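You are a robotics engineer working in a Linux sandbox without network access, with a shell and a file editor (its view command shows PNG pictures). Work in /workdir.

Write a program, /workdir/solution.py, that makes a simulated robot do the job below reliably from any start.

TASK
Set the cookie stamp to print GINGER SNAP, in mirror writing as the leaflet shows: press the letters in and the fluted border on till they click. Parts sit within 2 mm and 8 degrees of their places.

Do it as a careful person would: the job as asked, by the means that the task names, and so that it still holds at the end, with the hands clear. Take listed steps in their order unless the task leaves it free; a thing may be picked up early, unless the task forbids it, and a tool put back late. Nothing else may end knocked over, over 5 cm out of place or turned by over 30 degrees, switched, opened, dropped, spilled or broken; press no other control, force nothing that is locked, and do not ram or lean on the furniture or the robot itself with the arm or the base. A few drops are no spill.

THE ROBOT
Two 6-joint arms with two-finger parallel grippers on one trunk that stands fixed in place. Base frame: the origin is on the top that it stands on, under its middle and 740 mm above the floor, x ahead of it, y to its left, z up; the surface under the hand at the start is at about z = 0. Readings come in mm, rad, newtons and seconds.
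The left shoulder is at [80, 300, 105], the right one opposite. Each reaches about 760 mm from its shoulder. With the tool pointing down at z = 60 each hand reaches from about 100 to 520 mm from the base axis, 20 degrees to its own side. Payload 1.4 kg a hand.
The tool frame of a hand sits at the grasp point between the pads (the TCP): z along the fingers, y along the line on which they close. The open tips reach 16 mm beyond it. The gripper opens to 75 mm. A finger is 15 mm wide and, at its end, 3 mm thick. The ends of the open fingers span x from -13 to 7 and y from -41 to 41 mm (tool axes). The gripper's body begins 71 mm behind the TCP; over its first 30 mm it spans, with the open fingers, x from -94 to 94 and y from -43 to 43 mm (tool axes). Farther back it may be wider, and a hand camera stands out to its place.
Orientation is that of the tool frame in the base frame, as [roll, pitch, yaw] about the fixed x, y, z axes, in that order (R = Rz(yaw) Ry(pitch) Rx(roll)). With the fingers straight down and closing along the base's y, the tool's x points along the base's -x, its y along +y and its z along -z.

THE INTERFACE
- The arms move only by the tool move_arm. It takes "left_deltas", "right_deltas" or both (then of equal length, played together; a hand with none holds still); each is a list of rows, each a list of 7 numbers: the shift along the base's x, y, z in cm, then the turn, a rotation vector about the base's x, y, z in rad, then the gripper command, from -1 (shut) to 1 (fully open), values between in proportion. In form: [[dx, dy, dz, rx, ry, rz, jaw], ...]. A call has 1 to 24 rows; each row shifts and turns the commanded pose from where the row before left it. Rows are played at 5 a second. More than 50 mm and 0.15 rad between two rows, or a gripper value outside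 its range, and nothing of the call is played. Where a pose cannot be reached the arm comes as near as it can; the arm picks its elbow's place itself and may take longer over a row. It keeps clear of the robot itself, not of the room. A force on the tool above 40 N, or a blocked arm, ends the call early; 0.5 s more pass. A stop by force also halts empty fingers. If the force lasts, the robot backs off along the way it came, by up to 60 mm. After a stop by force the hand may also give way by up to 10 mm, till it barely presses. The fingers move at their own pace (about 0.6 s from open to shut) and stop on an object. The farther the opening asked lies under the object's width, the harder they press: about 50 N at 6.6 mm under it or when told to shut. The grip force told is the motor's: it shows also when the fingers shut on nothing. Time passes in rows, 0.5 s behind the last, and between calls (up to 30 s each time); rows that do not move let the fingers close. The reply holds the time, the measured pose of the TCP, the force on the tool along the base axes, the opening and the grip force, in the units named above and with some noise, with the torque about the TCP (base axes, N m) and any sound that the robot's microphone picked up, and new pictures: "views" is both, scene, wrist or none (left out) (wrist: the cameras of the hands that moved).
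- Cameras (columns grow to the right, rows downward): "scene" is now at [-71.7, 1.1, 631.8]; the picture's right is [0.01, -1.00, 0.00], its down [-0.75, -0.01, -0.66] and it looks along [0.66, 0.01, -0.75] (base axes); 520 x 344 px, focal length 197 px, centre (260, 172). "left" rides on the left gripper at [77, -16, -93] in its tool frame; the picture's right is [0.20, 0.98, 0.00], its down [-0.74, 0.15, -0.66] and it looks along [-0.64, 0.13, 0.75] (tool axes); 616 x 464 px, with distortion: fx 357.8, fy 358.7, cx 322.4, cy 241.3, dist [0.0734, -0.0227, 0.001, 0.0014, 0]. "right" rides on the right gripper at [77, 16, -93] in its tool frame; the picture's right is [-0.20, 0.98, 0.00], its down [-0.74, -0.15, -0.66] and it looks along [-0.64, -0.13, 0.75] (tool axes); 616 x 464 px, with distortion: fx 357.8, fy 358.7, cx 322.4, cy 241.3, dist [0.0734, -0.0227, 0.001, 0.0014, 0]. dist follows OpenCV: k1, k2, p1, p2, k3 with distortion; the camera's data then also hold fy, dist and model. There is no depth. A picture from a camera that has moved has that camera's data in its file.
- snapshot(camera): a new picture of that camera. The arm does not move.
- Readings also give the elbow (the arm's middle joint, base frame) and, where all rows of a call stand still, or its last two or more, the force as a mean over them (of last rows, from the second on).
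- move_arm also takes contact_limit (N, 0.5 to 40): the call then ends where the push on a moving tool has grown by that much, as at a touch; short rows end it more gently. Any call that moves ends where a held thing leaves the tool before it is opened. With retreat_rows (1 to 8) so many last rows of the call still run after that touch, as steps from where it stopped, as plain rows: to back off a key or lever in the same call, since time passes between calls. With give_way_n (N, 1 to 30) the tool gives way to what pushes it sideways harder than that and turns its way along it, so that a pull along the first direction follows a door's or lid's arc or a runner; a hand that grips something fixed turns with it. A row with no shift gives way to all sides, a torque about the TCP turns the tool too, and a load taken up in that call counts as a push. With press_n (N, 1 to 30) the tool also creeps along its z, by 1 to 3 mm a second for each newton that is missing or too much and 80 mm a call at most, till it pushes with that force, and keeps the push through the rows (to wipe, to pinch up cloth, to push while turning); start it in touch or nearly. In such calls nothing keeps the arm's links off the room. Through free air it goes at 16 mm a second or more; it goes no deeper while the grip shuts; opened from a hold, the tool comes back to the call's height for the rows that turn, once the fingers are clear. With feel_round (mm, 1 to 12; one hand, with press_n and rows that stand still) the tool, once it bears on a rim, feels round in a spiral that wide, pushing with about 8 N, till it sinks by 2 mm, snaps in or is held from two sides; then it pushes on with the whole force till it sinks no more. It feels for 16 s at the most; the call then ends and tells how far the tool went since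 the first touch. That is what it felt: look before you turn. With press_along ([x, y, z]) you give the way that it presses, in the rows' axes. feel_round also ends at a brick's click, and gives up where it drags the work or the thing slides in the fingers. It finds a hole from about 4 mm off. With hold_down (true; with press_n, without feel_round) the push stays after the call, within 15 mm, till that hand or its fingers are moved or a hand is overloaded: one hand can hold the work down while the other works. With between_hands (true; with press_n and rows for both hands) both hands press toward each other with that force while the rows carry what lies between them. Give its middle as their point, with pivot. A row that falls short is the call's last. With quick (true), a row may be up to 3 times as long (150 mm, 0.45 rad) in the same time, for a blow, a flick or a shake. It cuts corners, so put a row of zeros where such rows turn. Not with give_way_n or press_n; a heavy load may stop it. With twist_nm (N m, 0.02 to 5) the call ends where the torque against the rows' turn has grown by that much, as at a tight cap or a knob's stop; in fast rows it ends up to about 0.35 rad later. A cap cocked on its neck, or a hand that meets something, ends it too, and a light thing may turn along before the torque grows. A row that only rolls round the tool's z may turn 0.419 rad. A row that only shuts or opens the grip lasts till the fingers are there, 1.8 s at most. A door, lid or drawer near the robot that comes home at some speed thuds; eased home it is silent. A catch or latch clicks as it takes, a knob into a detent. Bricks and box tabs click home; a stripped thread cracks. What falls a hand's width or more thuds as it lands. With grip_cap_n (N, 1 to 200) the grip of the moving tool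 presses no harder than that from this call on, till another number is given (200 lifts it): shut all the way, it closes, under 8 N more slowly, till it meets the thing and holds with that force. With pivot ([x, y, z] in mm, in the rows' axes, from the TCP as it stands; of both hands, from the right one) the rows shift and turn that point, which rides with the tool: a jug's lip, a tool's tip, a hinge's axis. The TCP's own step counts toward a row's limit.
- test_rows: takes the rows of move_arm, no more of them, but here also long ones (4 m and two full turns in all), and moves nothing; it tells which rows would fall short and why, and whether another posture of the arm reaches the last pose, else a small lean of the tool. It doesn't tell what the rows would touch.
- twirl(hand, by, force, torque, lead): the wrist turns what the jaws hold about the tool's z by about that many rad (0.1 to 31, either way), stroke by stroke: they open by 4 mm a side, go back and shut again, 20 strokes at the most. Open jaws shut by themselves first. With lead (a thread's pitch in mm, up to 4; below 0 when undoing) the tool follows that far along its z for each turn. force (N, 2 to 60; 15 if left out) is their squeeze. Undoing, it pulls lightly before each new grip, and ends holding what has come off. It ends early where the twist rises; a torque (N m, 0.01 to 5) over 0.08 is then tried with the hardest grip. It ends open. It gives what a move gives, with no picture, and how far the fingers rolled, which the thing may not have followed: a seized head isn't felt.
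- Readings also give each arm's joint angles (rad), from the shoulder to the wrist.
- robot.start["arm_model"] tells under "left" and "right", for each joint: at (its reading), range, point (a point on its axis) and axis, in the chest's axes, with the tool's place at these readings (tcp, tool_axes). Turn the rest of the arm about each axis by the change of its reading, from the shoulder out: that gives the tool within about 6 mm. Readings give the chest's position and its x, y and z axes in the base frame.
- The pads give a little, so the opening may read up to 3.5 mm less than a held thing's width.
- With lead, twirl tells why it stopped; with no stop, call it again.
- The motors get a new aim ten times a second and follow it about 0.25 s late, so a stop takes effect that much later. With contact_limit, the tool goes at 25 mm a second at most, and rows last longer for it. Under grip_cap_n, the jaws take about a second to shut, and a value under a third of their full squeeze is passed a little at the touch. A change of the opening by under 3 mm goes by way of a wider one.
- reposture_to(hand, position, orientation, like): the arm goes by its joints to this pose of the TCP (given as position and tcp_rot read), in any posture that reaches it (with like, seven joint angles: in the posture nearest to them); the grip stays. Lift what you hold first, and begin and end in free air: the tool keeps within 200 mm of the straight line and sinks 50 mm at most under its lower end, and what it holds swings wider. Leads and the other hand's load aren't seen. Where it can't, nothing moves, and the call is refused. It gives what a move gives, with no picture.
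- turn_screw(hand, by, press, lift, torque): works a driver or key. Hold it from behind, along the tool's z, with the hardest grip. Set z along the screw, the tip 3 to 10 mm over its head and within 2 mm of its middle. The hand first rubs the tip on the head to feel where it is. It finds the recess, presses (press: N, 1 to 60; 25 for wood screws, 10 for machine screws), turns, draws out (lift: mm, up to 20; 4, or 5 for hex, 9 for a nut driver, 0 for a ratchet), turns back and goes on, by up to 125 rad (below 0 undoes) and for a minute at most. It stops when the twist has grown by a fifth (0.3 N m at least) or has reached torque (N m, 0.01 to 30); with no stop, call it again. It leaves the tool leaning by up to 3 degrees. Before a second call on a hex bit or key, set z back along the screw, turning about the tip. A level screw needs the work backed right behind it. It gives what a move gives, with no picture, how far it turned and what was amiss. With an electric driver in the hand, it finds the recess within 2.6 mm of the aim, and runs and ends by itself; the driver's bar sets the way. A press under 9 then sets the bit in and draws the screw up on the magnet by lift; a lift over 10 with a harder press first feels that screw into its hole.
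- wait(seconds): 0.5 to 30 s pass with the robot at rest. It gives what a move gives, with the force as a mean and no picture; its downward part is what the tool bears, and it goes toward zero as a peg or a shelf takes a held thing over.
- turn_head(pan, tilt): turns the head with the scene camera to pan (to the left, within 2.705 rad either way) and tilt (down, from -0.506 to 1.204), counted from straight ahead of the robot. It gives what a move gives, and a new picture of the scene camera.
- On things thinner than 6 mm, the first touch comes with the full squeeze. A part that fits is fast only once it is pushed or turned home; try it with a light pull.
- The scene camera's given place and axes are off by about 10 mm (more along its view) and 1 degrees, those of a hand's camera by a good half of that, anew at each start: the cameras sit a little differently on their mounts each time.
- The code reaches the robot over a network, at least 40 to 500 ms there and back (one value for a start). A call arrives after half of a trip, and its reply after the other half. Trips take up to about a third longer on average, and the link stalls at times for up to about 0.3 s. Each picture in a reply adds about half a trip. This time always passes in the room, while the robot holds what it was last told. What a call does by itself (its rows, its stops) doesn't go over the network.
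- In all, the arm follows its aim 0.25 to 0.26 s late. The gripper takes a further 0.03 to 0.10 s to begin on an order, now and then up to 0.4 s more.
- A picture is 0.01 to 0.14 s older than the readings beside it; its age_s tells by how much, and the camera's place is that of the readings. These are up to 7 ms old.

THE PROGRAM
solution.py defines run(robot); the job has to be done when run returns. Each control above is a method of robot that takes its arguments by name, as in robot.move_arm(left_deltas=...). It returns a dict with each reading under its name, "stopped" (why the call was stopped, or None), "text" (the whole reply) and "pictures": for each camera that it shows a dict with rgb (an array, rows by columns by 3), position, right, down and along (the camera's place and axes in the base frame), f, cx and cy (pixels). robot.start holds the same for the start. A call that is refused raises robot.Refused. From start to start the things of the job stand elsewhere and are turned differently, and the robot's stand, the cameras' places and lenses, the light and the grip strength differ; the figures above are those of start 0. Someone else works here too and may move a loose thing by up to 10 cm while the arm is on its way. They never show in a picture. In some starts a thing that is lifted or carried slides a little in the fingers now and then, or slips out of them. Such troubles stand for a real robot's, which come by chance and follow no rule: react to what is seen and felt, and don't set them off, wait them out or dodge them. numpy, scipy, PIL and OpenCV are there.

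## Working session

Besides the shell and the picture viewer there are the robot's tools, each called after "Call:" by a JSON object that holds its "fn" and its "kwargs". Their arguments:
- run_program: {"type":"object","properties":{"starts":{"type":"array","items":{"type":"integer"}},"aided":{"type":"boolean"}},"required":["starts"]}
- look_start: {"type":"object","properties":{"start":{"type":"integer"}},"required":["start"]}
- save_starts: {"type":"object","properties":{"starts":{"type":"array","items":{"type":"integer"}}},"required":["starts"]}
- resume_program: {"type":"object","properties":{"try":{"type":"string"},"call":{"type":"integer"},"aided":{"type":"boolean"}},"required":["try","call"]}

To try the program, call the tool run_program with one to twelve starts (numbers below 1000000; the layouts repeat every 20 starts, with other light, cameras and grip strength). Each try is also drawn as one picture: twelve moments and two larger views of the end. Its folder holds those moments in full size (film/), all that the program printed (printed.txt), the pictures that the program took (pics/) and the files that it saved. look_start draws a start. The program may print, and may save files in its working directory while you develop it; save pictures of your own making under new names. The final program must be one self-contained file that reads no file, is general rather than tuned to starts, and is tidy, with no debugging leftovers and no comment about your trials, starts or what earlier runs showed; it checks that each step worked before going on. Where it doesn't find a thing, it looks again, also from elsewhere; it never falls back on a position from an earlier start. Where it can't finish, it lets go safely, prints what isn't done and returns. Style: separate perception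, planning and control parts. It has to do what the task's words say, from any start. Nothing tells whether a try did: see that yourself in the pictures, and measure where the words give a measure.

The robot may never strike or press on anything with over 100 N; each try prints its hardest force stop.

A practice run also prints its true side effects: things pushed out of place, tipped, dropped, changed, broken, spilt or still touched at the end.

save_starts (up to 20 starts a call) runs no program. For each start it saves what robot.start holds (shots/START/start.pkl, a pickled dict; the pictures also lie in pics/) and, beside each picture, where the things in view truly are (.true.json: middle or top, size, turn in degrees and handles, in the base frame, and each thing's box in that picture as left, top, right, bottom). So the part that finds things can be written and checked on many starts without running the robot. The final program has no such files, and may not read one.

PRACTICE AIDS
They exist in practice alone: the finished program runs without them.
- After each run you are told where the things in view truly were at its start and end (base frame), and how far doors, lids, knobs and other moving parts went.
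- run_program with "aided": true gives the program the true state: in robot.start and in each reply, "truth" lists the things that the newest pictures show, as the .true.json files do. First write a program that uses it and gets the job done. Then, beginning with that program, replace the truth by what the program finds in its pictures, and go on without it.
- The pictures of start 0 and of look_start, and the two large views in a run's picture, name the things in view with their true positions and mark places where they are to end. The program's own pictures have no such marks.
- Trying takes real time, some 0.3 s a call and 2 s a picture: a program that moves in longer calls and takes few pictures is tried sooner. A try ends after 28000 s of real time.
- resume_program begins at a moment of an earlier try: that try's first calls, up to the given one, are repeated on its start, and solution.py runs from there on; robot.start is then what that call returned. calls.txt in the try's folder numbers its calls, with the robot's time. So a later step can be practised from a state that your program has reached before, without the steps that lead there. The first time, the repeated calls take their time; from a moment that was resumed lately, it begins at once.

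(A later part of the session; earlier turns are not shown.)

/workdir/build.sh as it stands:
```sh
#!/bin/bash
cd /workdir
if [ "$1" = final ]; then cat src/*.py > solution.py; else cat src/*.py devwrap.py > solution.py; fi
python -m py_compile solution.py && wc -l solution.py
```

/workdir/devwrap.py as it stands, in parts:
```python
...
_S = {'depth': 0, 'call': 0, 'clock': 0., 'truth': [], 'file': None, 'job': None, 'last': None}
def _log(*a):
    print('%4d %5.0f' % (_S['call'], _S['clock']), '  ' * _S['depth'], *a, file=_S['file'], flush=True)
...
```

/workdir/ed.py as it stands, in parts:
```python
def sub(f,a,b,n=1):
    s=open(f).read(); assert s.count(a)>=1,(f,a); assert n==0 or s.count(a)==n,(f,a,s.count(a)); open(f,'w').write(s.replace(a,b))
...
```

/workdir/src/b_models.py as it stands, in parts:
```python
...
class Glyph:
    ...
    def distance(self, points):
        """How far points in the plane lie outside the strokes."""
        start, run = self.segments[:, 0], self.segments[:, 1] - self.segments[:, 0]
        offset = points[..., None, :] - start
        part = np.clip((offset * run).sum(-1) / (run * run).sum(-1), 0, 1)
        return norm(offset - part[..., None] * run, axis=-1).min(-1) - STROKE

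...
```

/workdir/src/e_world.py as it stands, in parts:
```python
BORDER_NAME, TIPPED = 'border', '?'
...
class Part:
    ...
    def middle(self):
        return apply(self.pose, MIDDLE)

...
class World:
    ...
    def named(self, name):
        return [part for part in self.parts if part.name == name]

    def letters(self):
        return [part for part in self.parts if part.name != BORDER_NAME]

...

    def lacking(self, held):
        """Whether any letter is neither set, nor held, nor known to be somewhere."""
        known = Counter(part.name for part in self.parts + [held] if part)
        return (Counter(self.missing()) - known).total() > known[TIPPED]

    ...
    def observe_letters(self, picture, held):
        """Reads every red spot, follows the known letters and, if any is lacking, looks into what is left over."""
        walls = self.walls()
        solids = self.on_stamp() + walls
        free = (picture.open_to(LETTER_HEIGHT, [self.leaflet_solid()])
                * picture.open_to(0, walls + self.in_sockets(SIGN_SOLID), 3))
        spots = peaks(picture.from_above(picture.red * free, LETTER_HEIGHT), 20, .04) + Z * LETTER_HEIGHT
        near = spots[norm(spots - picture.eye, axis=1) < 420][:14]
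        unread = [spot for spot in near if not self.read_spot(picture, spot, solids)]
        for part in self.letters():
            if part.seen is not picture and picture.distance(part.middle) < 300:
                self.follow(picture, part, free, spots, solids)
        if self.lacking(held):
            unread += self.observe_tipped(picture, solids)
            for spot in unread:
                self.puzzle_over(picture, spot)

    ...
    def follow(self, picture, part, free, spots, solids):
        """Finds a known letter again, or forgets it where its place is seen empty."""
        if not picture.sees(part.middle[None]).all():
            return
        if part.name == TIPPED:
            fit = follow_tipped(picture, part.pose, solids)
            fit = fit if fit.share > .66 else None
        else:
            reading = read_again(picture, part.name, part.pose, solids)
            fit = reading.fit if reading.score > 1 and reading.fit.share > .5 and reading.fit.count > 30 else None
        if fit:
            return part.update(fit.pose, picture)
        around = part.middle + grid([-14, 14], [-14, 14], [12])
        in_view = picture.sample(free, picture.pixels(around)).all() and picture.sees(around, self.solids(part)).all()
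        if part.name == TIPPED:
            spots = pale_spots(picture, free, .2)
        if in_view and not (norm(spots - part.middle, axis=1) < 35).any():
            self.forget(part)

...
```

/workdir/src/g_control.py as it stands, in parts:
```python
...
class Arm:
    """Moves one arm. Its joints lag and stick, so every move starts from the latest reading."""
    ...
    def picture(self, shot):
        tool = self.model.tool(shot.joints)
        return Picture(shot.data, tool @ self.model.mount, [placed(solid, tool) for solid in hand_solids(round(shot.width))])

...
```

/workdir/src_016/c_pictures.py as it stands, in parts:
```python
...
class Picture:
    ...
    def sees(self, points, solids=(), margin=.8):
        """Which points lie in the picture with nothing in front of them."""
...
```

```bash
cd /workdir; head -c 29000 src/g_control.py
```

```text
# ======================================================================================
# Control
# ======================================================================================

HOVER, STILL = 44.0, [0.0] * 6
BACKLASH = np.array([0, 4.3, 1.3, 8.1, 9.4, 9.9]) / 1000
Shot = namedtuple('Shot', 'data joints width')


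class Arm:
    """Moves one arm. Its joints lag and stick, so every move starts from the latest reading."""

    def __init__(self, robot, side, listener):
        self.robot, self.side, self.listener = robot, side, listener
        self.model, self.opening, self.slack = ArmModel(robot.start, side), JAW_OPEN, np.zeros(6)
        self.take(robot.start)

    @property
    def tool(self):
        return self.model.tool(self.joints)

    def take(self, reply):
        self.joints = self.model.inverse(read_pose(reply, self.side))
        self.width, self.force = reply[self.side + '_grip_width'], np.array(reply[self.side + '_contact_force'])
        self.stopped = bool(reply.get('stopped'))
        if reply.get('heard'):
            self.listener(str(reply['heard']), apply(self.tool, TIP * Z))

    def snapshot(self):
        data = self.robot.snapshot(camera=self.side)['pictures'][self.side]
        self.joints = self.model.inverse(camera_pose(data) @ inv(self.model.given_mount))
        return Shot(data, self.joints, self.width)

    def picture(self, shot):
        tool = self.model.tool(shot.joints)
        return Picture(shot.data, tool @ self.model.mount, [placed(solid, tool) for solid in hand_solids(round(shot.width))])

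    def play(self, rows, **options):
        """Plays rows, as many calls as it takes. Tells whether they ran to their end."""
        rows = [[*map(float, row), 2 * self.opening / JAW_OPEN - 1] for row in rows]
        for first in range(0, len(rows), 24):
            reply = self.robot.move_arm(**{self.side + '_deltas': rows[first:first + 24]}, **options)
            self.take(reply)
            if self.stopped or any('out of reach' in key for key in reply):
                self.slack = np.zeros(6)
                return False
        return True

    def grip(self, opening):
        self.opening = opening
        self.play([STILL] * 2)

    def follow(self, way, pace=42, **options):
        """Goes through postures, by at most pace (mm) a row. A joint that turns back first takes up its backlash."""
        rows = []
        for start, end in zip([self.joints] + way, way):
            extra = (BACKLASH * np.sign(end - start) - self.slack) * np.minimum(np.abs(end - start) / .005, 1)
            self.slack = np.clip(self.slack + extra + end - start, -BACKLASH, BACKLASH)
            for count in range(1, 200):
                poses = self.model.forward(np.r_[[start], np.linspace(start, end, count + 1)[1:] + extra])
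                shifts = np.diff(poses[:, :3, 3], axis=0)
                turns = untwist(poses[1:] @ inv(poses[:-1]))[:, 3:]
                if norm(shifts, axis=1).max() < pace and norm(turns, axis=1).max() < .14:
                    break
            rows += list(np.c_[shifts / 10, turns])
        return self.play(rows + [STILL] * (len(rows) > 2), **options)

    def move(self, tool, **options):
        """A short move near things."""
        joints = self.model.within_reach(tool)
        if self.model.margin(joints) < -.1 or apart(tool, self.tool)[0] > 130:
            raise Trouble('out of reach')
        return self.follow([joints], 14, **options)

    def error(self, tool):
        """How far the fingertips are from a pose: sideways and in height (mm), and in angle (degrees)."""
        step = apply(tool, TIP * Z) - apply(self.tool, TIP * Z)
        return np.array([norm(step[:2]), abs(step[2]), apart(tool, self.tool)[1]])

    def settle(self, tool, tolerance, guarded=False):
        """Creeps up on a pose. Tells whether nothing stood in the way."""
        before, reachable = self.force, self.model.tool(self.model.within_reach(tool))
        for _ in range(6):
            if (self.error(reachable) < tolerance).all():
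                break
            long_way = guarded and self.error(reachable)[:2].max() > 4
            free = self.move(tool, **({'contact_limit': 14} if long_way else {}))
            if not free or norm(self.force - before) > 20:
                return False
        return True

    def lower(self, tool, heights):
        """Comes down over a pose in steps, so that friction keeps its direction. Tells whether the way was free."""
        before = self.force
        for height in heights:
            goal = raised(tool, height)
            aside = (apply(goal, TIP * Z) - apply(self.tool, TIP * Z)) * [1, 1, 0]
            if not self.move(pose(-.2 * aside) @ goal) or norm(self.force - before) > 20:
                return False
        return apply(self.tool, TIP * Z)[2] - apply(goal, TIP * Z)[2] < 6

    def push(self, force, **options):
        self.play([STILL] * 3, press_n=force, press_along=[0, 0, -1], **options)
        self.slack = np.zeros(6)


# ======================================================================================
# The job
# ======================================================================================

class Job:
    """Works with one arm at a time, the other parked, and looks before and after every step."""

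    def __init__(self, robot):
        self.robot, self.arms = robot, {side: Arm(robot, side, self.hear) for side in ('left', 'right')}
        self.arm = self.world = self.planner = self.held = self.grip = self.picture = None
        self.views = {}

    def hear(self, sounds, place):
        if self.world:
            self.world.hear(sounds, place)

    # ---- getting about ----

    def outline(self):
        """The points of the hand and of what it holds."""
        points = hand_points(max(self.arm.opening, self.arm.width))
        return np.r_[points, apply(inv(self.grip), self.held.shape.points[::3, :3])] if self.held else points

    def travel(self, goal):
        """Goes to a posture through free air. Where it meets something, it backs off the way it came."""
        arm = self.arm
        for _ in range(3):
            start = arm.joints
            arrived = arm.follow(self.planner.route(arm.model, start, goal, self.outline()))
            self.check_hold()
            if arm.stopped:
                back = start - arm.joints
                arm.follow([arm.joints + back * min(.2 / max(np.abs(back).max(), .01), 1)], 20)
                break
            if arrived and np.abs(arm.joints - goal).max() < .15:
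                return
        raise Trouble('the arm does not get there')

    def hover(self, tool):
        self.travel(self.arm.model.within_reach(raised(tool, HOVER)))
        return self.look()

    def rise(self):
        """Goes straight up, till the hand and its load are over everything on the table."""
        for _ in range(3):
            tool = self.arm.tool
            beside_stamp = norm((tool - self.world.stamp)[:2, 3]) < 150
            height = (68 if beside_stamp else 54) - apply(tool, self.outline())[:, 2].min()
            if height < 8:
                return
            self.arm.move(raised(tool, height + 2))

    def use(self, side):
        if self.arm and self.arm.side != side:
            self.park()
        self.arm = self.arms[side]

    def park(self):
        self.rise()
        self.arm.opening = JAW_OPEN
        self.travel(self.planner.parking[self.arm.model])

    # ---- looking ----

    def look(self, may_slide=True):
        self.check_hold()
        picture = self.picture = self.arm.picture(self.arm.snapshot())
        if self.held:
            tool = self.arm.tool
            self.held.pose = tool @ inv(self.grip)
            found = find_held(picture, self.held, tool, self.world.on_stamp(), may_slide)
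            if found is not None:
                self.held.pose, self.held.seen, self.grip = found, picture, inv(found) @ tool
            picture.solids += self.held.solids()
        self.world.observe(picture, self.held)
        return picture

    def go_to_view(self, gains, least=0., sides=None, room=20):
        """Goes to the best view by gains(views), if that is worth it and can be got to."""
        options = []
        for side in sides or ([self.arm.side] if self.held else self.views):
            arm, views = self.arms[side], self.views[side]
            points = self.outline() if self.held else hand_points(JAW_OPEN)
            index, gain = self.planner.choose_view(views, gains(views), arm.joints, points, room)
            options.append((gain * (1 if arm is self.arm else .4), side, index))
        gain, side, index = max(options)
        if gain <= least:
            return False
        views = self.views[side]
        views.uses[index] += 1
        self.use(side)
        self.rise()
        if not self.held:
            self.arm.opening = JAW_OPEN
        try:
            self.travel(views.joints[index])
        except Trouble:
            views.uses += 5 * (np.abs(views.joints - views.joints[index])[:, :3].max(1) < .25)
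            return False
        return True

    def explore(self, least=0., sides=None):
        return self.go_to_view(lambda views: views.of_cells(self.world.interest), least, sides) and self.look()

    def view_stamp(self):
        """A picture that shows the stamp, looked for more and more widely."""
        for attempt in range(8):
            corners = apply(self.world.stamp, PLATE.corners)
            if attempt < 2:
                self.go_to_view(lambda views: views.of_whole(corners))
            else:
                self.world.wonder_about(corners.mean(0), 90, 3)
                self.go_to_view(lambda views: views.of_cells(self.world.interest))
            if self.look() is self.world.stamp_seen:
                return self.world.stamp_seen
        raise Trouble('the stamp is not to be seen')

    def survey(self):
        """Finds the table's sides, the leaflet and the stamp with the head's camera."""
        def glance(pan, tilt):
            return Picture(self.robot.turn_head(pan=pan, tilt=tilt)['pictures']['scene'])

        sides = find_table_sides([Picture(self.robot.start['pictures']['scene']), glance(.7, .95), glance(-.7, .95)])
        world = World(shift(560, 0, 0), None, sides)
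        self.planner = Planner(world, [arm.model for arm in self.arms.values()])
        for arm in self.arms.values():
            arm.follow([self.planner.parking[arm.model]])
        for pan, tilt in ((0, .9), (.3, .8), (-.3, .8), (0, .7)):
            picture = glance(pan, tilt)
            leaflet, match = find_leaflet(picture, world.leaflet, (340, 20, 0), (30, 10, 15, 5), (8, 4, 4, 2))
            stamp = spot_stamp(picture, [placed(LEAFLET_SOLID, leaflet)])
            if match > .55 and stamp is not None:
                world.leaflet, world.stamp, self.world = leaflet, stamp @ spin(Z, 180 * (stamp[0, 0] < 0)), world
                return
        raise Trouble('the stamp and its leaflet are not to be seen')

    def calibrate(self, side):
        """Learns an arm's errors from views of the stamp in unlike postures. Returns those views and the stamp's pose."""
        self.use(side)
        arm, world, first = self.arm, self.world, self.robot.start['pictures'][side]
        given, shots, sightings = arm.model.given_mount, [], []
        arm.model.mount = find_mount([first], given, self.robot.start[side + '_grip_width'])
        self.views[side] = Views(arm.model, first)

        def unlike(views):
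            distances = [norm(views.joints - shot.joints, axis=1) for shot, _ in sightings]
            novelty = np.min([np.full(len(views.joints), 2), *distances], 0)
            return views.of_whole(apply(world.stamp, PLATE.corners)) ** .5 * novelty ** 2

        for _ in range(24):
            self.go_to_view(unlike, sides=[side], room=35)
            shots.append(arm.snapshot())
            picture = arm.picture(shots[-1])
            fit = find_stamp(picture, world.stamp, (), [world.leaflet_solid()], slack=5)
            if fit.share < .85 or fit.count < 150:
                continue
            world.stamp = levelled(fit.pose, STAMP_HEIGHT)
            sightings = sightings[-6:] + [(shots[-1], picture.view @ fit.pose)]
            if len(sightings) == 7:
                arm.model.mount = find_mount([shot.data for shot in shots], given, arm.width)
                world.stamp, miss = arm.model.calibrate(sightings, world.stamp, 200)
                if miss < 5:
                    return sightings, world.stamp
                arm.model.offsets, arm.model.stand = np.zeros(6), np.eye(4)
        raise Trouble(f'the {side} camera gets no steady view of the stamp')

    def prepare(self):
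        """Brings both arms to agree on where the stamp is, then looks over the table."""
        self.survey()
        world, found = self.world, {arm: self.calibrate(side) for side, arm in self.arms.items()}
        first, second = (stamp for _, stamp in found.values())
        middle = first @ twist(untwist(inv(first) @ second) / 2)
        for arm, (sightings, stamp) in found.items():
            if moved(first, second, 45, 5) or arm.model.calibrate(sightings, middle, .2)[1] > 6:
                arm.model.calibrate(sightings, stamp, 200)
        for arm, (sightings, _) in found.items():
            for shot, _ in sightings:
                world.observe(arm.picture(shot))
        for side, arm in reversed(self.arms.items()):
            for _ in range(3):
                sheet = apply(world.leaflet, LEAFLET_CELLS[200::3])
                if world.leaflet_doubt and self.go_to_view(lambda views: views.showing(sheet).mean(1) ** 3, 0, [side]):
                    self.look()
            own = np.sign(arm.model.point[0, 1]) * CELLS[:, 1] > -30
            for _ in range(7):
                if world.lacking(None) or not world.named(BORDER_NAME):
                    if self.go_to_view(lambda views: views.of_cells(world.interest * own), 8, [side]):
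                        self.look()
        world.leaflet_doubt = min(world.leaflet_doubt, 8)

    def locate(self, name):
        """The parts that may be the one of that name."""
        world = self.world
        for attempt in range(24):
            parts = world.named(name) or (world.named(TIPPED) if name != BORDER_NAME else [])
            if parts and (attempt > 1 or not set(parts) & set(world.doubtful())):
                return parts
            for part in world.doubtful():
                world.wonder_about(part.middle, 20, 20 if part in parts else 5)
            self.explore()
        return []

    # ---- handling ----

    def check_hold(self):
        if self.held and self.arm.width < (1.2 if self.held.name == BORDER_NAME else 8):
            self.held.pose, lost, self.held = self.arm.tool @ inv(self.grip), self.held, None
            self.world.forget(lost)
            raise Trouble('it slipped out of the fingers')

    def hover_over(self, part, grip):
        """Gets the open hand over a part as it is seen from there."""
        model, name, failures = self.arm.model, part.name, self.planner.failures

        def cost():
            return self.planner.effort(model, part.pose @ grip, self.arm.opening, self.planner.obstacles(model, part))

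        planned_cost = cost()
        for _ in range(3):
            planned = part.pose
            failures.append((model, planned @ grip))
            if self.hover(planned @ grip) is not part.seen:
                self.world.forget(part)
                raise Trouble('it is not where it was')
            failures.pop()
            if part.name != name or not cost() < planned_cost + 6:
                break
            if not moved(part.pose, planned):
                return
        raise Trouble('it lies otherwise than thought')

    def pick_up(self, pick):
        self.use(pick.arm.side)
        arm, part, grip, name = self.arm, pick.part, pick.grip, pick.part.name
        self.rise()
        arm.opening = opening_for(part)
        self.hover_over(part, grip)
        planned = part.pose
        self.planner.failures.append((arm.model, planned @ grip))
        arm.settle(raised(planned @ grip, 20), (2, 4, 2.5))
        free = arm.settle(planned @ grip, (1.5, 1.5, 2), guarded=True)
        for _ in range(2):
            self.look()
            if part.name != name or part not in self.world.parts or moved(part.pose, planned):
                raise Trouble('it has moved')
            if not free or (arm.error(part.pose @ grip) < (2, 1.8, 3)).all():
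                break
            free = arm.settle(part.pose @ grip, (1.2, 1.2, 2), guarded=True)
        if (arm.error(part.pose @ grip) > (5, 4.5, 8)).any():
            raise Trouble('the fingers do not get round it')
        arm.grip(0)
        if not (1.2 < arm.width < 6 if name == BORDER_NAME else 12 < arm.width < 23):
            arm.grip(opening_for(part))
            raise Trouble('the grip missed')
        self.planner.failures.pop()
        self.world.parts = [other for other in self.world.parts if other is not part]
        self.held, self.grip = part, squared(inv(part.pose) @ arm.tool, grip)
        self.rise()
        self.look()

    def let_go(self):
        """Opens the fingers and lifts them off. Returns the part."""
        part, self.held = self.held, None
        part.pose = self.arm.tool @ inv(self.grip)
        self.arm.grip(opening_for(part))
        self.rise()
        return part

    def put_down(self, matrix):
        arm = self.arm
        self.hover(raised(matrix @ self.grip, 10))
        if clearance(matrix[None], self.held.shape.points[:, :3], self.world.solids(), -40)[0] < 4:
            raise Trouble('the place is taken')
        if apply(matrix @ self.grip, hand_points(arm.width))[:, 2].min() < 0:
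            raise Trouble('it has slid in the fingers')
        arm.settle(raised(matrix @ self.grip, 14), (4, 4, 3))
        arm.settle(raised(matrix @ self.grip, -.5), (5, 1.5, 5), guarded=True)
        self.check_hold()
        part = self.let_go()
        self.world.parts.append(part)
        if self.look() is not part.seen:
            self.world.forget(part)

    def offset(self, seat):
        """How far the held part is from a seat: sideways and, at its highest corner, above it."""
        local = inv(self.world.stamp @ seat) @ self.held.pose
        corners = self.held.shape.corners[::2]
        return norm(local[:2, 3]), (apply(local, corners) - corners)[:, 2].max()

    def line_up(self, grip, upper, lower):
        """Brings the tool down close over its pose on the stamp, which grip() gives in the stamp's frame."""
        arm, world = self.arm, self.world
        planned = world.stamp @ grip()
        self.planner.failures.append((arm.model, planned))
        if self.hover(planned) is not world.stamp_seen:
            self.view_stamp()
            raise Trouble('the stamp is not where it was')
        if moved(world.stamp @ grip(), planned, 14, 10):
            self.planner.failures.pop()
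            raise Trouble('the stamp or the part has moved')
        for _ in range(2):
            for heights in (upper, lower):
                if not arm.lower(world.stamp @ grip(), heights):
                    raise Trouble('something is in the way')
                self.look(may_slide=False)
            goal = world.stamp @ grip()
            if arm.error(raised(goal, lower[-1]))[0] > 1.3:
                arm.lower(goal, [lower[-1] - 1.5])
            if (arm.error(raised(goal, lower[-1])) < (2.5, 6, 4)).all():
                return
            arm.move(raised(arm.tool, upper[0] + 8 - lower[-1]))
        raise Trouble('the hand does not come to rest over the stamp')

    def insert(self, seat, key):
        """Lowers the held part over its seat, feels it in and lets go."""
        arm, world = self.arm, self.world
        self.line_up(lambda: seat @ self.grip, (33, 28), (23, 19, 15))
        clicks = world.clicks
        arm.push(3, feel_round=4)
        for force in (10, None):
            if world.clicks <= clicks:
                self.look(may_slide=False)
                aside, above = self.offset(seat)
                if aside > 2.5 or above > (10.5 if key == BORDER_NAME else 8.5 if force else 7):
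                    raise Trouble('it does not go in')
                if force:
                    arm.push(force)
        self.planner.failures.pop()
        world.seat(key)
        self.let_go()
        self.look()

    def press(self, key, force):
        """Presses with the fingertips on a socket's letter, or on both long walls of the border."""
        if key == BORDER_NAME:
            target, opening = BORDER_SEAT @ shift(0, 0, BORDER_HEIGHT) @ spin(Z, 90), 2 * WALL_MIDDLE[0] - 2.4
        else:
            target, opening = SEATS[key] @ shift(0, 0, LETTER_HEIGHT), 0
        for _ in range(4):
            try:
                model, grip = self.planner.choose_press(self.world.stamp @ target, opening)
                self.use(model.side)
                self.rise()
                self.arm.opening = opening
                self.line_up(lambda: target @ grip, (31, 22), (15, 10, 6))
                self.planner.failures.pop()
                self.arm.push(force)
                self.rise()
                self.look()
                return
            except Trouble:
                self.rise()

    # ---- the steps ----

    def install(self, name, seat, key):
        """Brings a part of that name to its seat, by way of the table if need be. Tells whether it got there."""
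        seats = seat @ ways_round(name)
        self.planner.failures.clear()
        for _ in range(16):
            try:
                if not self.held:
                    parts = self.locate(name)
                    if key in self.world.filled:
                        return True
                    picks = [self.planner.choose_pick(part, seats if part.name == name else ()) for part in parts]
                    if not picks or min(pick.cost for pick in picks) >= Planner.HOPELESS:
                        return False
                    self.pick_up(min(picks, key=lambda pick: pick.cost))
                fitting = seats if self.held.name == name else ()
                put = self.planner.choose_put(self.arm.model, self.held, self.grip, fitting)
                if put.seat is not None:
                    self.insert(put.seat, key)
                    return True
                self.put_down(put.pose) if put.pose is not None else self.explore()
            except Trouble:
                self.rise()
        self.set_down()
        return False

    def set_down(self):
        """Gets rid of what the hand holds, on the table."""
        for _ in range(4):
            try:
                if self.held:
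                    put = self.planner.choose_put(self.arm.model, self.held, self.grip, ())
                    self.put_down(put.pose) if put.pose is not None else self.explore()
            except Trouble:
                self.rise()

    def height(self, measure, good, views):
        """How high a part stands over its seat. A bad finding counts only if a second view bears it out."""
        heights = [measure(self.picture)]
        while True:
            found = [height for height in heights if height is not None]
            if min(found, default=np.inf) < good or len(found) == 2 or len(heights) >= (4 if found else views):
                return min(found, default=0)
            heights.append(measure(self.view_stamp()))

    def in_seat(self, key, views):
        """Checks by sight that a part is in its seat. If it stands proud it is pressed; if it is not there, that is noted."""
        world = self.world
        measure, good = (world.check_border, 6) if key == BORDER_NAME else (partial(world.check_socket, socket=key), 2)
        for force in (12, 22, None):
            height = self.height(measure, good, views)
            if height < good:
                return True
            if height == np.inf or not force:
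                world.unseat(key)
                return False
            self.press(key, force)

    def press_home(self):
        """Presses on the seated parts, the likeliest first and ever harder, till all have clicked."""
        world, presses = self.world, Counter()
        while world.owed() > 0 and sum(presses.values()) < 24 and max(world.suspects.values(), default=0) > .002:
            key = max(world.suspects, key=world.suspects.get)
            world.suspects[key] *= .06
            if presses[key] or self.in_seat(key, views=4):
                self.press(key, min(12 + 8 * presses[key], 28))
                presses[key] += 1
        if world.owed() <= 0:
            world.suspects.clear()

    def set_letters(self):
        for socket, seat in enumerate(SEATS):
            if socket not in self.world.filled and self.install(TEXT[socket], seat, socket):
                self.in_seat(socket, views=1)
                self.press_home()
        self.view_stamp()
        for socket in sorted(self.world.filled):
            self.in_seat(socket, views=4)
        self.press_home()

    def set_border(self):
        if self.install(BORDER_NAME, BORDER_SEAT, BORDER_NAME):
            self.in_seat(BORDER_NAME, views=3)
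            self.press_home()

    def undone(self):
        """What is left to do, in words."""
        world = self.world
        if not world:
            return ['the letters and the border are not set']
        return ([f'the letters {" ".join(world.missing())} are not in their sockets'] * bool(world.missing())
                + ['the border is not on'] * (not world.framed)
                + [f'{world.owed()} of the parts did not click'] * (world.owed() > 0))

    def work(self):
        self.prepare()
        for _ in range(4):
            try:
                if self.world.missing():
                    self.set_letters()
                if not self.world.missing() and not self.world.framed:
                    self.set_border()
                self.press_home()
            except Trouble:
                self.rise()

    def finish(self):
        """Leaves the hands empty and clear of the work."""
        if self.arm:
            self.set_down()
            self.park()


def run(robot):
    job = Job(robot)
    for step in (job.work, job.finish):
        try:
            step()
        except (Trouble, robot.Refused) as trouble:
            print('Stopped:', trouble)
    print('Not done: ' + '; '.join(job.undone()) + '.' if job.undone() else 'The stamp is set to GINGER SNAP.')
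```

```bash
cd /workdir; tail -c +29001 src/g_control.py; cat devwrap.py; cat rep.py; cat ed.py; cat lg.sh
```

```text
# ---- dev wrapper ----
import time as _time, pickle as _pickle, traceback as _tb, functools as _ft, sys as _sys
np.set_printoptions(suppress=True, linewidth=220, precision=1)
_S = {'depth': 0, 'call': 0, 'clock': 0., 'truth': [], 'file': None, 'job': None, 'last': None}
def _log(*a):
    print('%4d %5.0f' % (_S['call'], _S['clock']), '  ' * _S['depth'], *a, file=_S['file'], flush=True)
def _p(m):
    return '(%.1f,%.1f,%.1f h%.0f l%.0f)' % (*m[:3, 3], heading(m), lean(m))
def _t(m):
    return '(%.1f,%.1f,%.1f tilt%.0f)' % (*apply(m, TIP * Z), tool_tilt(m))
def _f(v):
    if isinstance(v, Part): return v.name + _p(v.pose)
    if isinstance(v, Pick): return 'Pick %.1f %s %s %s' % (v.cost, v.arm and v.arm.side, _f(v.part), v.grip is not None and _t(v.part.pose @ v.grip))
    if isinstance(v, Put): return 'Put %.1f %s %s' % (v.cost, v.pose is not None and _p(v.pose), v.seat is not None and _p(v.seat))
    if isinstance(v, Fit): return 'Fit %.2f %d %s' % (v.share, v.count, v.pose is not None and _p(v.pose))
    if isinstance(v, np.ndarray): return _p(v) if v.shape == (4, 4) else (str(v) if v.size < 9 else 'arr')
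    if isinstance(v, (tuple, list)): return '[' + ' '.join(_f(x) for x in v[:8]) + ']'
    if isinstance(v, (float, np.floating)): return '%.2f' % v
    if isinstance(v, (str, int, bool, np.bool_, np.integer, type(None))): return str(v)
    return '.'
def _trace(owner, name, enter=True, args=True):
    fn = getattr(owner, name) if isinstance(owner, type) else owner[name]
    @_ft.wraps(fn)
    def wrapped(*a, **k):
        text = name + ' ' + (' '.join(s for s in map(_f, a) if s != '.') if args else '')
        if enter: _log(text)
        _S['depth'] += enter
        try: r = fn(*a, **k)
        finally: _S['depth'] -= enter
        if not enter: _log(text, '->', _f(r))
        elif _f(r) not in ('None', '.'): _log('<-', name, _f(r))
        return r
    setattr(owner, name, wrapped) if isinstance(owner, type) else owner.__setitem__(name, wrapped)
for _n in 'survey calibrate view_stamp pick_up put_down insert press line_up in_seat install finish let_go go_to_view'.split():
    _trace(Job, _n)
for _n in 'choose_pick choose_put'.split(): _trace(Planner, _n, False, False)
_trace(World, 'check_socket', False); _trace(World, 'check_border', False); _trace(World, 'hear', False); _trace(World, 'unseat', False); _trace(Arm, 'push', False); _trace(World, 'forget', False); _trace(ArmModel, 'calibrate', False, False); _trace(Job, 'hover_over', True, False); _trace(Job, 'offset', False, False)
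for _n in 'find_tipped find_table_sides'.split(): _trace(globals(), _n, False, False)
def _trouble(self, *a):
    _log('TROUBLE', *a); _S['troubles'] = _S.get('troubles', 0) + 1
Trouble.__init__ = _trouble
_settle = Arm.settle
def _settled(self, tool, *a, **k):
    c = _S['call']; r = _settle(self, tool, *a, **k); _log('settle', _t(tool), 'err', self.error(tool), 'n', _S['call'] - c, r); return r
Arm.settle = _settled
_lower = Arm.lower
def _lowered(self, tool, heights):
    r = _lower(self, tool, heights); _log('lower', heights, 'err', self.error(raised(tool, heights[-1])), r); return r
Arm.lower = _lowered
class _Cap(BaseException): pass
_CAP = 1100
def _true(name, m):
    if name == 'stamp': key, c = 'stamp block', apply(m, [0, 0, -17])
    elif name == BORDER_NAME: key, c = 'fluted', apply(m, [0, 0, 14])
    else: key, c = 'letter ' + ('' if name == '?' else name.lower() + ' block'), apply(m, [0, 0, 13])
    ts = [t for t in _S['truth'] if key in t['name'] and 'pan' not in t['name']]
    if not ts: return ''
    d = min((c - t['centre'] for t in ts), key=norm)
    return '' if norm(d) < 15 else '!!%.0f' % norm(d)
_observe = World.observe
def _observed(self, picture, held=None):
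    t = _time.process_time()
    state = dict(call=picture.call, side=picture.side, camera=picture.camera, solids=picture.solids, leaflet=self.leaflet, sides=self.sides, stamp=self.stamp, filled=set(self.filled),
                 parts=[(p.name, p.pose) for p in self.parts], framed=self.framed, held=held and (held.name, held.pose), tool=_S['job'].arm.tool, truth=_S['truth'], grip=_S['job'].grip)
    _pickle.dump(state, _S['dump']); _S['dump'].flush()
    _observe(self, picture, held)
    _log('SEE#%d' % picture.call, 'st' + _p(self.stamp) + _true('stamp', self.stamp) if self.stamp_seen is picture else 'nostamp',
         ' '.join(p.name[:2] + '(%.0f,%.0f|%.1f)' % (*p.middle[:2], p.evidence) + _true(p.name, p.pose) for p in self.parts if p.seen is picture), '| known', ''.join(p.name[0] for p in self.parts),
         '| held %s %s grip%s' % (_f(held), held.seen is picture, untwist(inv(DOWN) @ _S['job'].grip) * np.repeat([1, 57.3], 3)) if held else '', '%.1fs' % (_time.process_time() - t))
World.observe = _observed
_placed = Arm.picture
def _placed2(self, shot):
    p = _placed(self, shot); p.call, p.side = shot.data['_call'], self.side; return p
Arm.picture = _placed2
class _Spy:
    def __init__(s, robot): s.robot, s.start, s.Refused = robot, robot.start, robot.Refused
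    def __getattr__(s, name):
        def call(**k):
            if _S['call'] > _CAP: raise _Cap()
            r = getattr(s.robot, name)(**k); _S['call'] += 1; r['_call'] = _S['call']
            for d in (r.get('pictures') or {}).values(): d['_call'] = _S['call']
            _S['clock'] = r.get('clock', _S['clock'])
            if r.get('truth'): _S['truth'] = r['truth']
            _pickle.dump((name, k, {a: b for a, b in r.items() if a not in ('pictures', 'truth')}), _S['replies']); _S['replies'].flush()
            odd = [str(r[x]).split('): ')[-1][:60] for x in ('stopped', 'heard') if r.get(x)] + [x for x in r if 'out of reach' in x]
            if odd or 'press_n' in k:
                h = [x[:-7] for x in k if x.endswith('_deltas')]
                _log('**', name, odd, *[(r[x + '_position'], r[x + '_contact_force'], r[x + '_grip_width']) for x in h], k.get('press_n', ''))
            return r
        return call
_run, _init = run, Job.__init__
def _init2(self, robot): _S['job'] = self; _init(self, robot)
Job.__init__ = _init2
def run(robot):
    _S.update(file=open('log.txt', 'w'), dump=open('looks.pkl', 'wb'), replies=open('replies.pkl', 'wb'))
    _pickle.dump({a: b for a, b in robot.start.items() if a != 'pictures'}, _S['replies'])
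    try: _run(_Spy(robot))
    except (Exception, _Cap): _log(_tb.format_exc()); print(_tb.format_exc()[-900:])
    print('clicks', _S['job'].world and _S['job'].world.clicks, 'troubles', _S.get('troubles', 0), 'calls', _S['call'], 'clock', _S['clock'], 'cpu %.0f' % _time.process_time())
from rl import *
r=sys.argv[1]; a,b=int(sys.argv[2]),int(sys.argv[3]); W=None
for c in [c for c in looks(r) if a<=c<=b]:
    p,W0,held,s=state(r,c)
    if W is None: W=W0
    if set(s['filled'])-W.filled: W.filled|=set(s['filled'])
    if held: W.parts=[q for q in W.parts if norm((q.middle-held.middle)[:2])>20]
    t=time.time(); W.observe(p,held)
    print(c,'st' if W.stamp_seen is p else '--',' '.join('%s(%.0f,%.0f|%.1f)'%(q.name[:2],*q.middle[:2],q.evidence) for q in W.parts if q.seen is p),'|',''.join(q.name[0] for q in W.parts),sorted(W.filled),'%.1f'%(time.time()-t))
def sub(f,a,b,n=1):
    s=open(f).read(); assert s.count(a)>=1,(f,a); assert n==0 or s.count(a)==n,(f,a,s.count(a)); open(f,'w').write(s.replace(a,b))
def between(f,a,b,new):
    s=open(f).read(); assert s.count(a)==1,(a,s.count(a)); i=s.index(a); j=s.index(b,i+len(a)) if b else len(s); open(f,'w').write(s[:i]+new+s[j:])
A,B,C,D,E,F,G=['/workdir/src/'+x+'.py' for x in 'a_geometry b_models c_pictures d_finders e_world f_planning g_control'.split()]
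#!/bin/bash
# lg.sh run start from to [width]
awk -v a=$3 -v b=$4 '$1>=a && $1<=b' /workdir/runs/$1_start$2/log.txt | grep -v "find_tipped  -> None\|<- go_to_view\|choose_pick" | sed 's/  */ /g; s/the commanded pose.*measured one//' | cut -c1-${5:-200}
```

```bash
cd /workdir; cat > tmp/e1.py <<'EOF'
from ed import *
sub(E,'''    def lacking(self, held):
        """Whether any letter is neither set, nor held, nor known to be somewhere."""
        known = Counter(part.name for part in self.parts + [held] if part)
''','''    def lacking(self, held=None, unsure=()):
        """Whether any letter is neither set, nor held, nor known to be somewhere."""
        known = Counter(part.name for part in self.parts + [held] if part and part not in unsure)
''')
sub(E,'''        for part in self.letters():
            if part.seen is not picture and picture.distance(part.middle) < 300:
                self.follow(picture, part, free, spots, solids)
        if self.lacking(held):
''','''        expected = [part for part in self.letters()
                    if picture.distance(part.middle) < 300 and picture.sees(part.middle[None]).all()]
        for part in expected:
            if part.seen is not picture:
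                self.follow(picture, part, free, spots, solids)
        if self.lacking(held, [part for part in expected + self.named(TIPPED) if part.seen is not picture]):
''')
sub(E,'''        if not picture.sees(part.middle[None]).all():
            return
        if part.name == TIPPED:
''','''        if part.name == TIPPED:
''')
sub(G,'world.lacking(None)','world.lacking()')
EOF
PYTHONPATH=. python tmp/e1.py && ./build.sh && (python rep.py 016_start16 87 99; echo; python rep.py 016_start15 85 128; echo;  python rep.py 016_start3 160 205) 2>&1 | cut -c1-170
```

```text
2188 solution.py
87 -- ?(128,2|0.0) | bPESNA?RIN? [] 1.1
90 -- ?(529,171|0.0) | bPESNARIN?? [] 1.7
92 -- A(464,244|1.0) ?(530,171|0.0) | bPESNARIN?? [] 1.2
94 -- P(240,-118|1.0) ?(126,3|0.0) | bPESNARIN?? [] 1.1
96 -- P(240,-118|1.0) ?(127,3|0.0) | bPESNARIN?? [] 0.9
99 -- ?(126,2|0.0) | bPESNARIN?? [] 0.8

85 -- bo(454,-255|0.0) N(402,-357|0.0) | bERGNAPSAN? [0] 1.7
87 -- bo(453,-255|0.0) R(482,-154|1.0) N(402,-359|1.0) ?(564,-131|0.0) | bERGNAPSAN?? [0] 3.2
89 -- ?(565,-131|0.0) | bERGNAPSAN?? [0] 0.8
91 -- ?(565,-130|0.0) | bERGNAPSAN?? [0] 0.6
93 -- ?(563,-130|0.0) | bERGNAPSAN?? [0] 0.6
95 -- ?(565,-130|0.0) | bERGNAPSAN?? [0] 0.9
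99 -- ?(563,-132|0.0) | bERGNAPSAN?? [0] 0.9
103 -- ?(561,-130|0.0) | bERGNAPSAN?? [0] 0.7
106 --  | bERGNAPSAN? [0] 0.7
108 --  | bERGNAPSAN? [0] 0.5
114 -- ?(199,5|0.0) | bERGNAPSAN?? [0] 1.5
118 -- ?(192,6|0.0) | bERGNAPSAN?? [0] 0.9
121 -- ?(190,6|0.0) | bERGNAPSAN?? [0] 1.2
124 -- ?(190,6|0.0) | bERGNAPSAN?? [0] 0.8
128 -- ?(188,5|0.0) | bERGNAPSAN?? [0] 0.7

163 st bo(394,-248|0.0) | RbPEASN? [0, 1, 2] 3.6
165 -- P(387,200|1.0) ?(496,210|0.0) | RbPEASN? [0, 1, 2] 1.0
171 -- ?(497,210|0.0) | RbPEASN? [0, 1, 2] 1.1
177 -- ?(497,209|0.0) | RbPEASN? [0, 1, 2] 1.0
180 st P(387,200|1.5) | RbPEASN [0, 1, 2] 0.8
182 -- S(214,183|0.6) | RbPEASN [0, 1, 2] 0.8
190 -- S(214,183|1.0) ?(200,7|0.0) | RbPEASN? [0, 1, 2] 1.6
192 -- S(212,184|1.0) ?(200,7|0.0) | RbPEASN? [0, 1, 2] 0.9
198 -- ?(200,7|0.0) | RbPEASN? [0, 1, 2] 0.8
203 -- ?(201,7|0.0) | RbPEASN? [0, 1, 2] 0.8
```

```bash
cd /workdir; for s in 3 5 12 15 17; do echo == $s; awk '/install border/{f=1} f' keep/016_start$s/log.txt | grep -E "\*\*|push|offset|check_border|TROUBLE| press" | sed 's/  */ /g' | cut -c1-150; done; df -h /workdir | tail -1; du -sh keep runs
```

```text
== 3
 430 754 ** move_arm ['it sank and bears again, or is held from two sides; the comm'] ([411.6, -11.5, 53.7], [2.3, 2.4, 4.5], 2.4) 3
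 430 754 push 3 -> None
 431 754 offset -> [1.73 6.42]
 432 756 ** move_arm [] ([411.3, -11.3, 52.7], [2.5, 0.8, 9.9], 2.4) 10
 432 756 push 10 -> None
 433 756 offset -> [1.67 7.35]
 433 756 TROUBLE it does not go in
 445 787 ** move_arm ['it sank and bears again, or is held from two sides; the comm'] ([411.3, -15.0, 54.6], [-3.7, -1.6, -2.4], 2.4) 3
 445 787 push 3 -> None
 446 787 offset -> [7.46 4.53]
 446 787 TROUBLE it does not go in
 458 819 ** move_arm ['it sank and bears again, or is held from two sides; the comm'] ([411.9, -10.3, 54.0], [-1.2, -1.4, 2.0], 2.4) 3
 458 819 push 3 -> None
 459 819 offset -> [5.50 -3.46]
 459 819 TROUBLE it does not go in
 471 839 ** move_arm ['it sank and bears again, or is held from two sides; the comm'] ([410.6, -7.7, 54.8], [-3.2, -2.4, -1.4], 2.4) 3
 471 839 push 3 -> None
 472 839 offset -> [5.42 -3.69]
 472 839 TROUBLE it does not go in
 483 868 ** move_arm [] ([408.9, -3.8, 65.0], [1.4, 2.1, 6.5], 2.4) 3
 483 868 push 3 -> None
 484 868 offset -> [6.96 5.67]
 484 868 TROUBLE it does not go in
 508 910 TROUBLE the stamp is not where it was
 519 926 ** move_arm ['it sank and bears again, or is held from two sides; the comm', 'snap'] ([420.1, 117.8, 51.6], [2.9, -2.4, 3.4], 2.4) 3
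 519 926 push 3 -> None
 522 929 check_border -> -1.47
== 5
 502 922 ** move_arm ['it sank and bears again, or is held from two sides; the comm', 'snap'] ([336.4, -47.0, 52.4], [-3.2, -2.6, -0.5], 2.6) 3
 502 922 push 3 -> None
 505 924 check_border -> -1.04
== 12
 544 921 ** move_arm ['it sank and bears again, or is held from two sides; the comm', 'snap'] ([365.9, -156.3, 55.9], [4.2, 1.5, 4.3], 2.7) 3
 544 921 push 3 -> None
 547 924 check_border -> -1.31
== 15
 461 760 ** move_arm ['it sank and bears again, or is held from two sides; the comm', 'snap'] ([385.6, -36.1, 52.5], [4.0, 3.3, 4.4], 2.7) 3
 461 760 push 3 -> None
 464 762 check_border -> None
 466 765 check_border -> -0.31
== 17
 346 638 ** move_arm ['it sank and bears again, or is held from two sides; the comm', 'snap'] ([381.4, -25.0, 54.1], [-4.8, -2.3, -0.7], 2.7) 3
 346 638 push 3 -> None
 349 641 check_border -> None
 351 644 check_border -> -0.18
/dev/vda        252G  2.9G   79G   4% /
397M	keep
622M	runs
```

```bash
cd /workdir; cp devwrap.py devwrap_plain.py; cat >> devwrap.py <<'EOF'
_push = Arm.push
def _push2(self, force, **o):
    job = _S['job']
    if job.held and job.held.name == BORDER_NAME and int(self.robot.start['left_position'][2] * 10) % 2:
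        _log('light border placing, so that the two-finger press is practised')
        return _push(self, 1) if o else None
    return _push(self, force, **o)
Arm.push = _push2
EOF
./build.sh; rm -rf src_017; cp -r src src_017
```

```text
2196 solution.py
```

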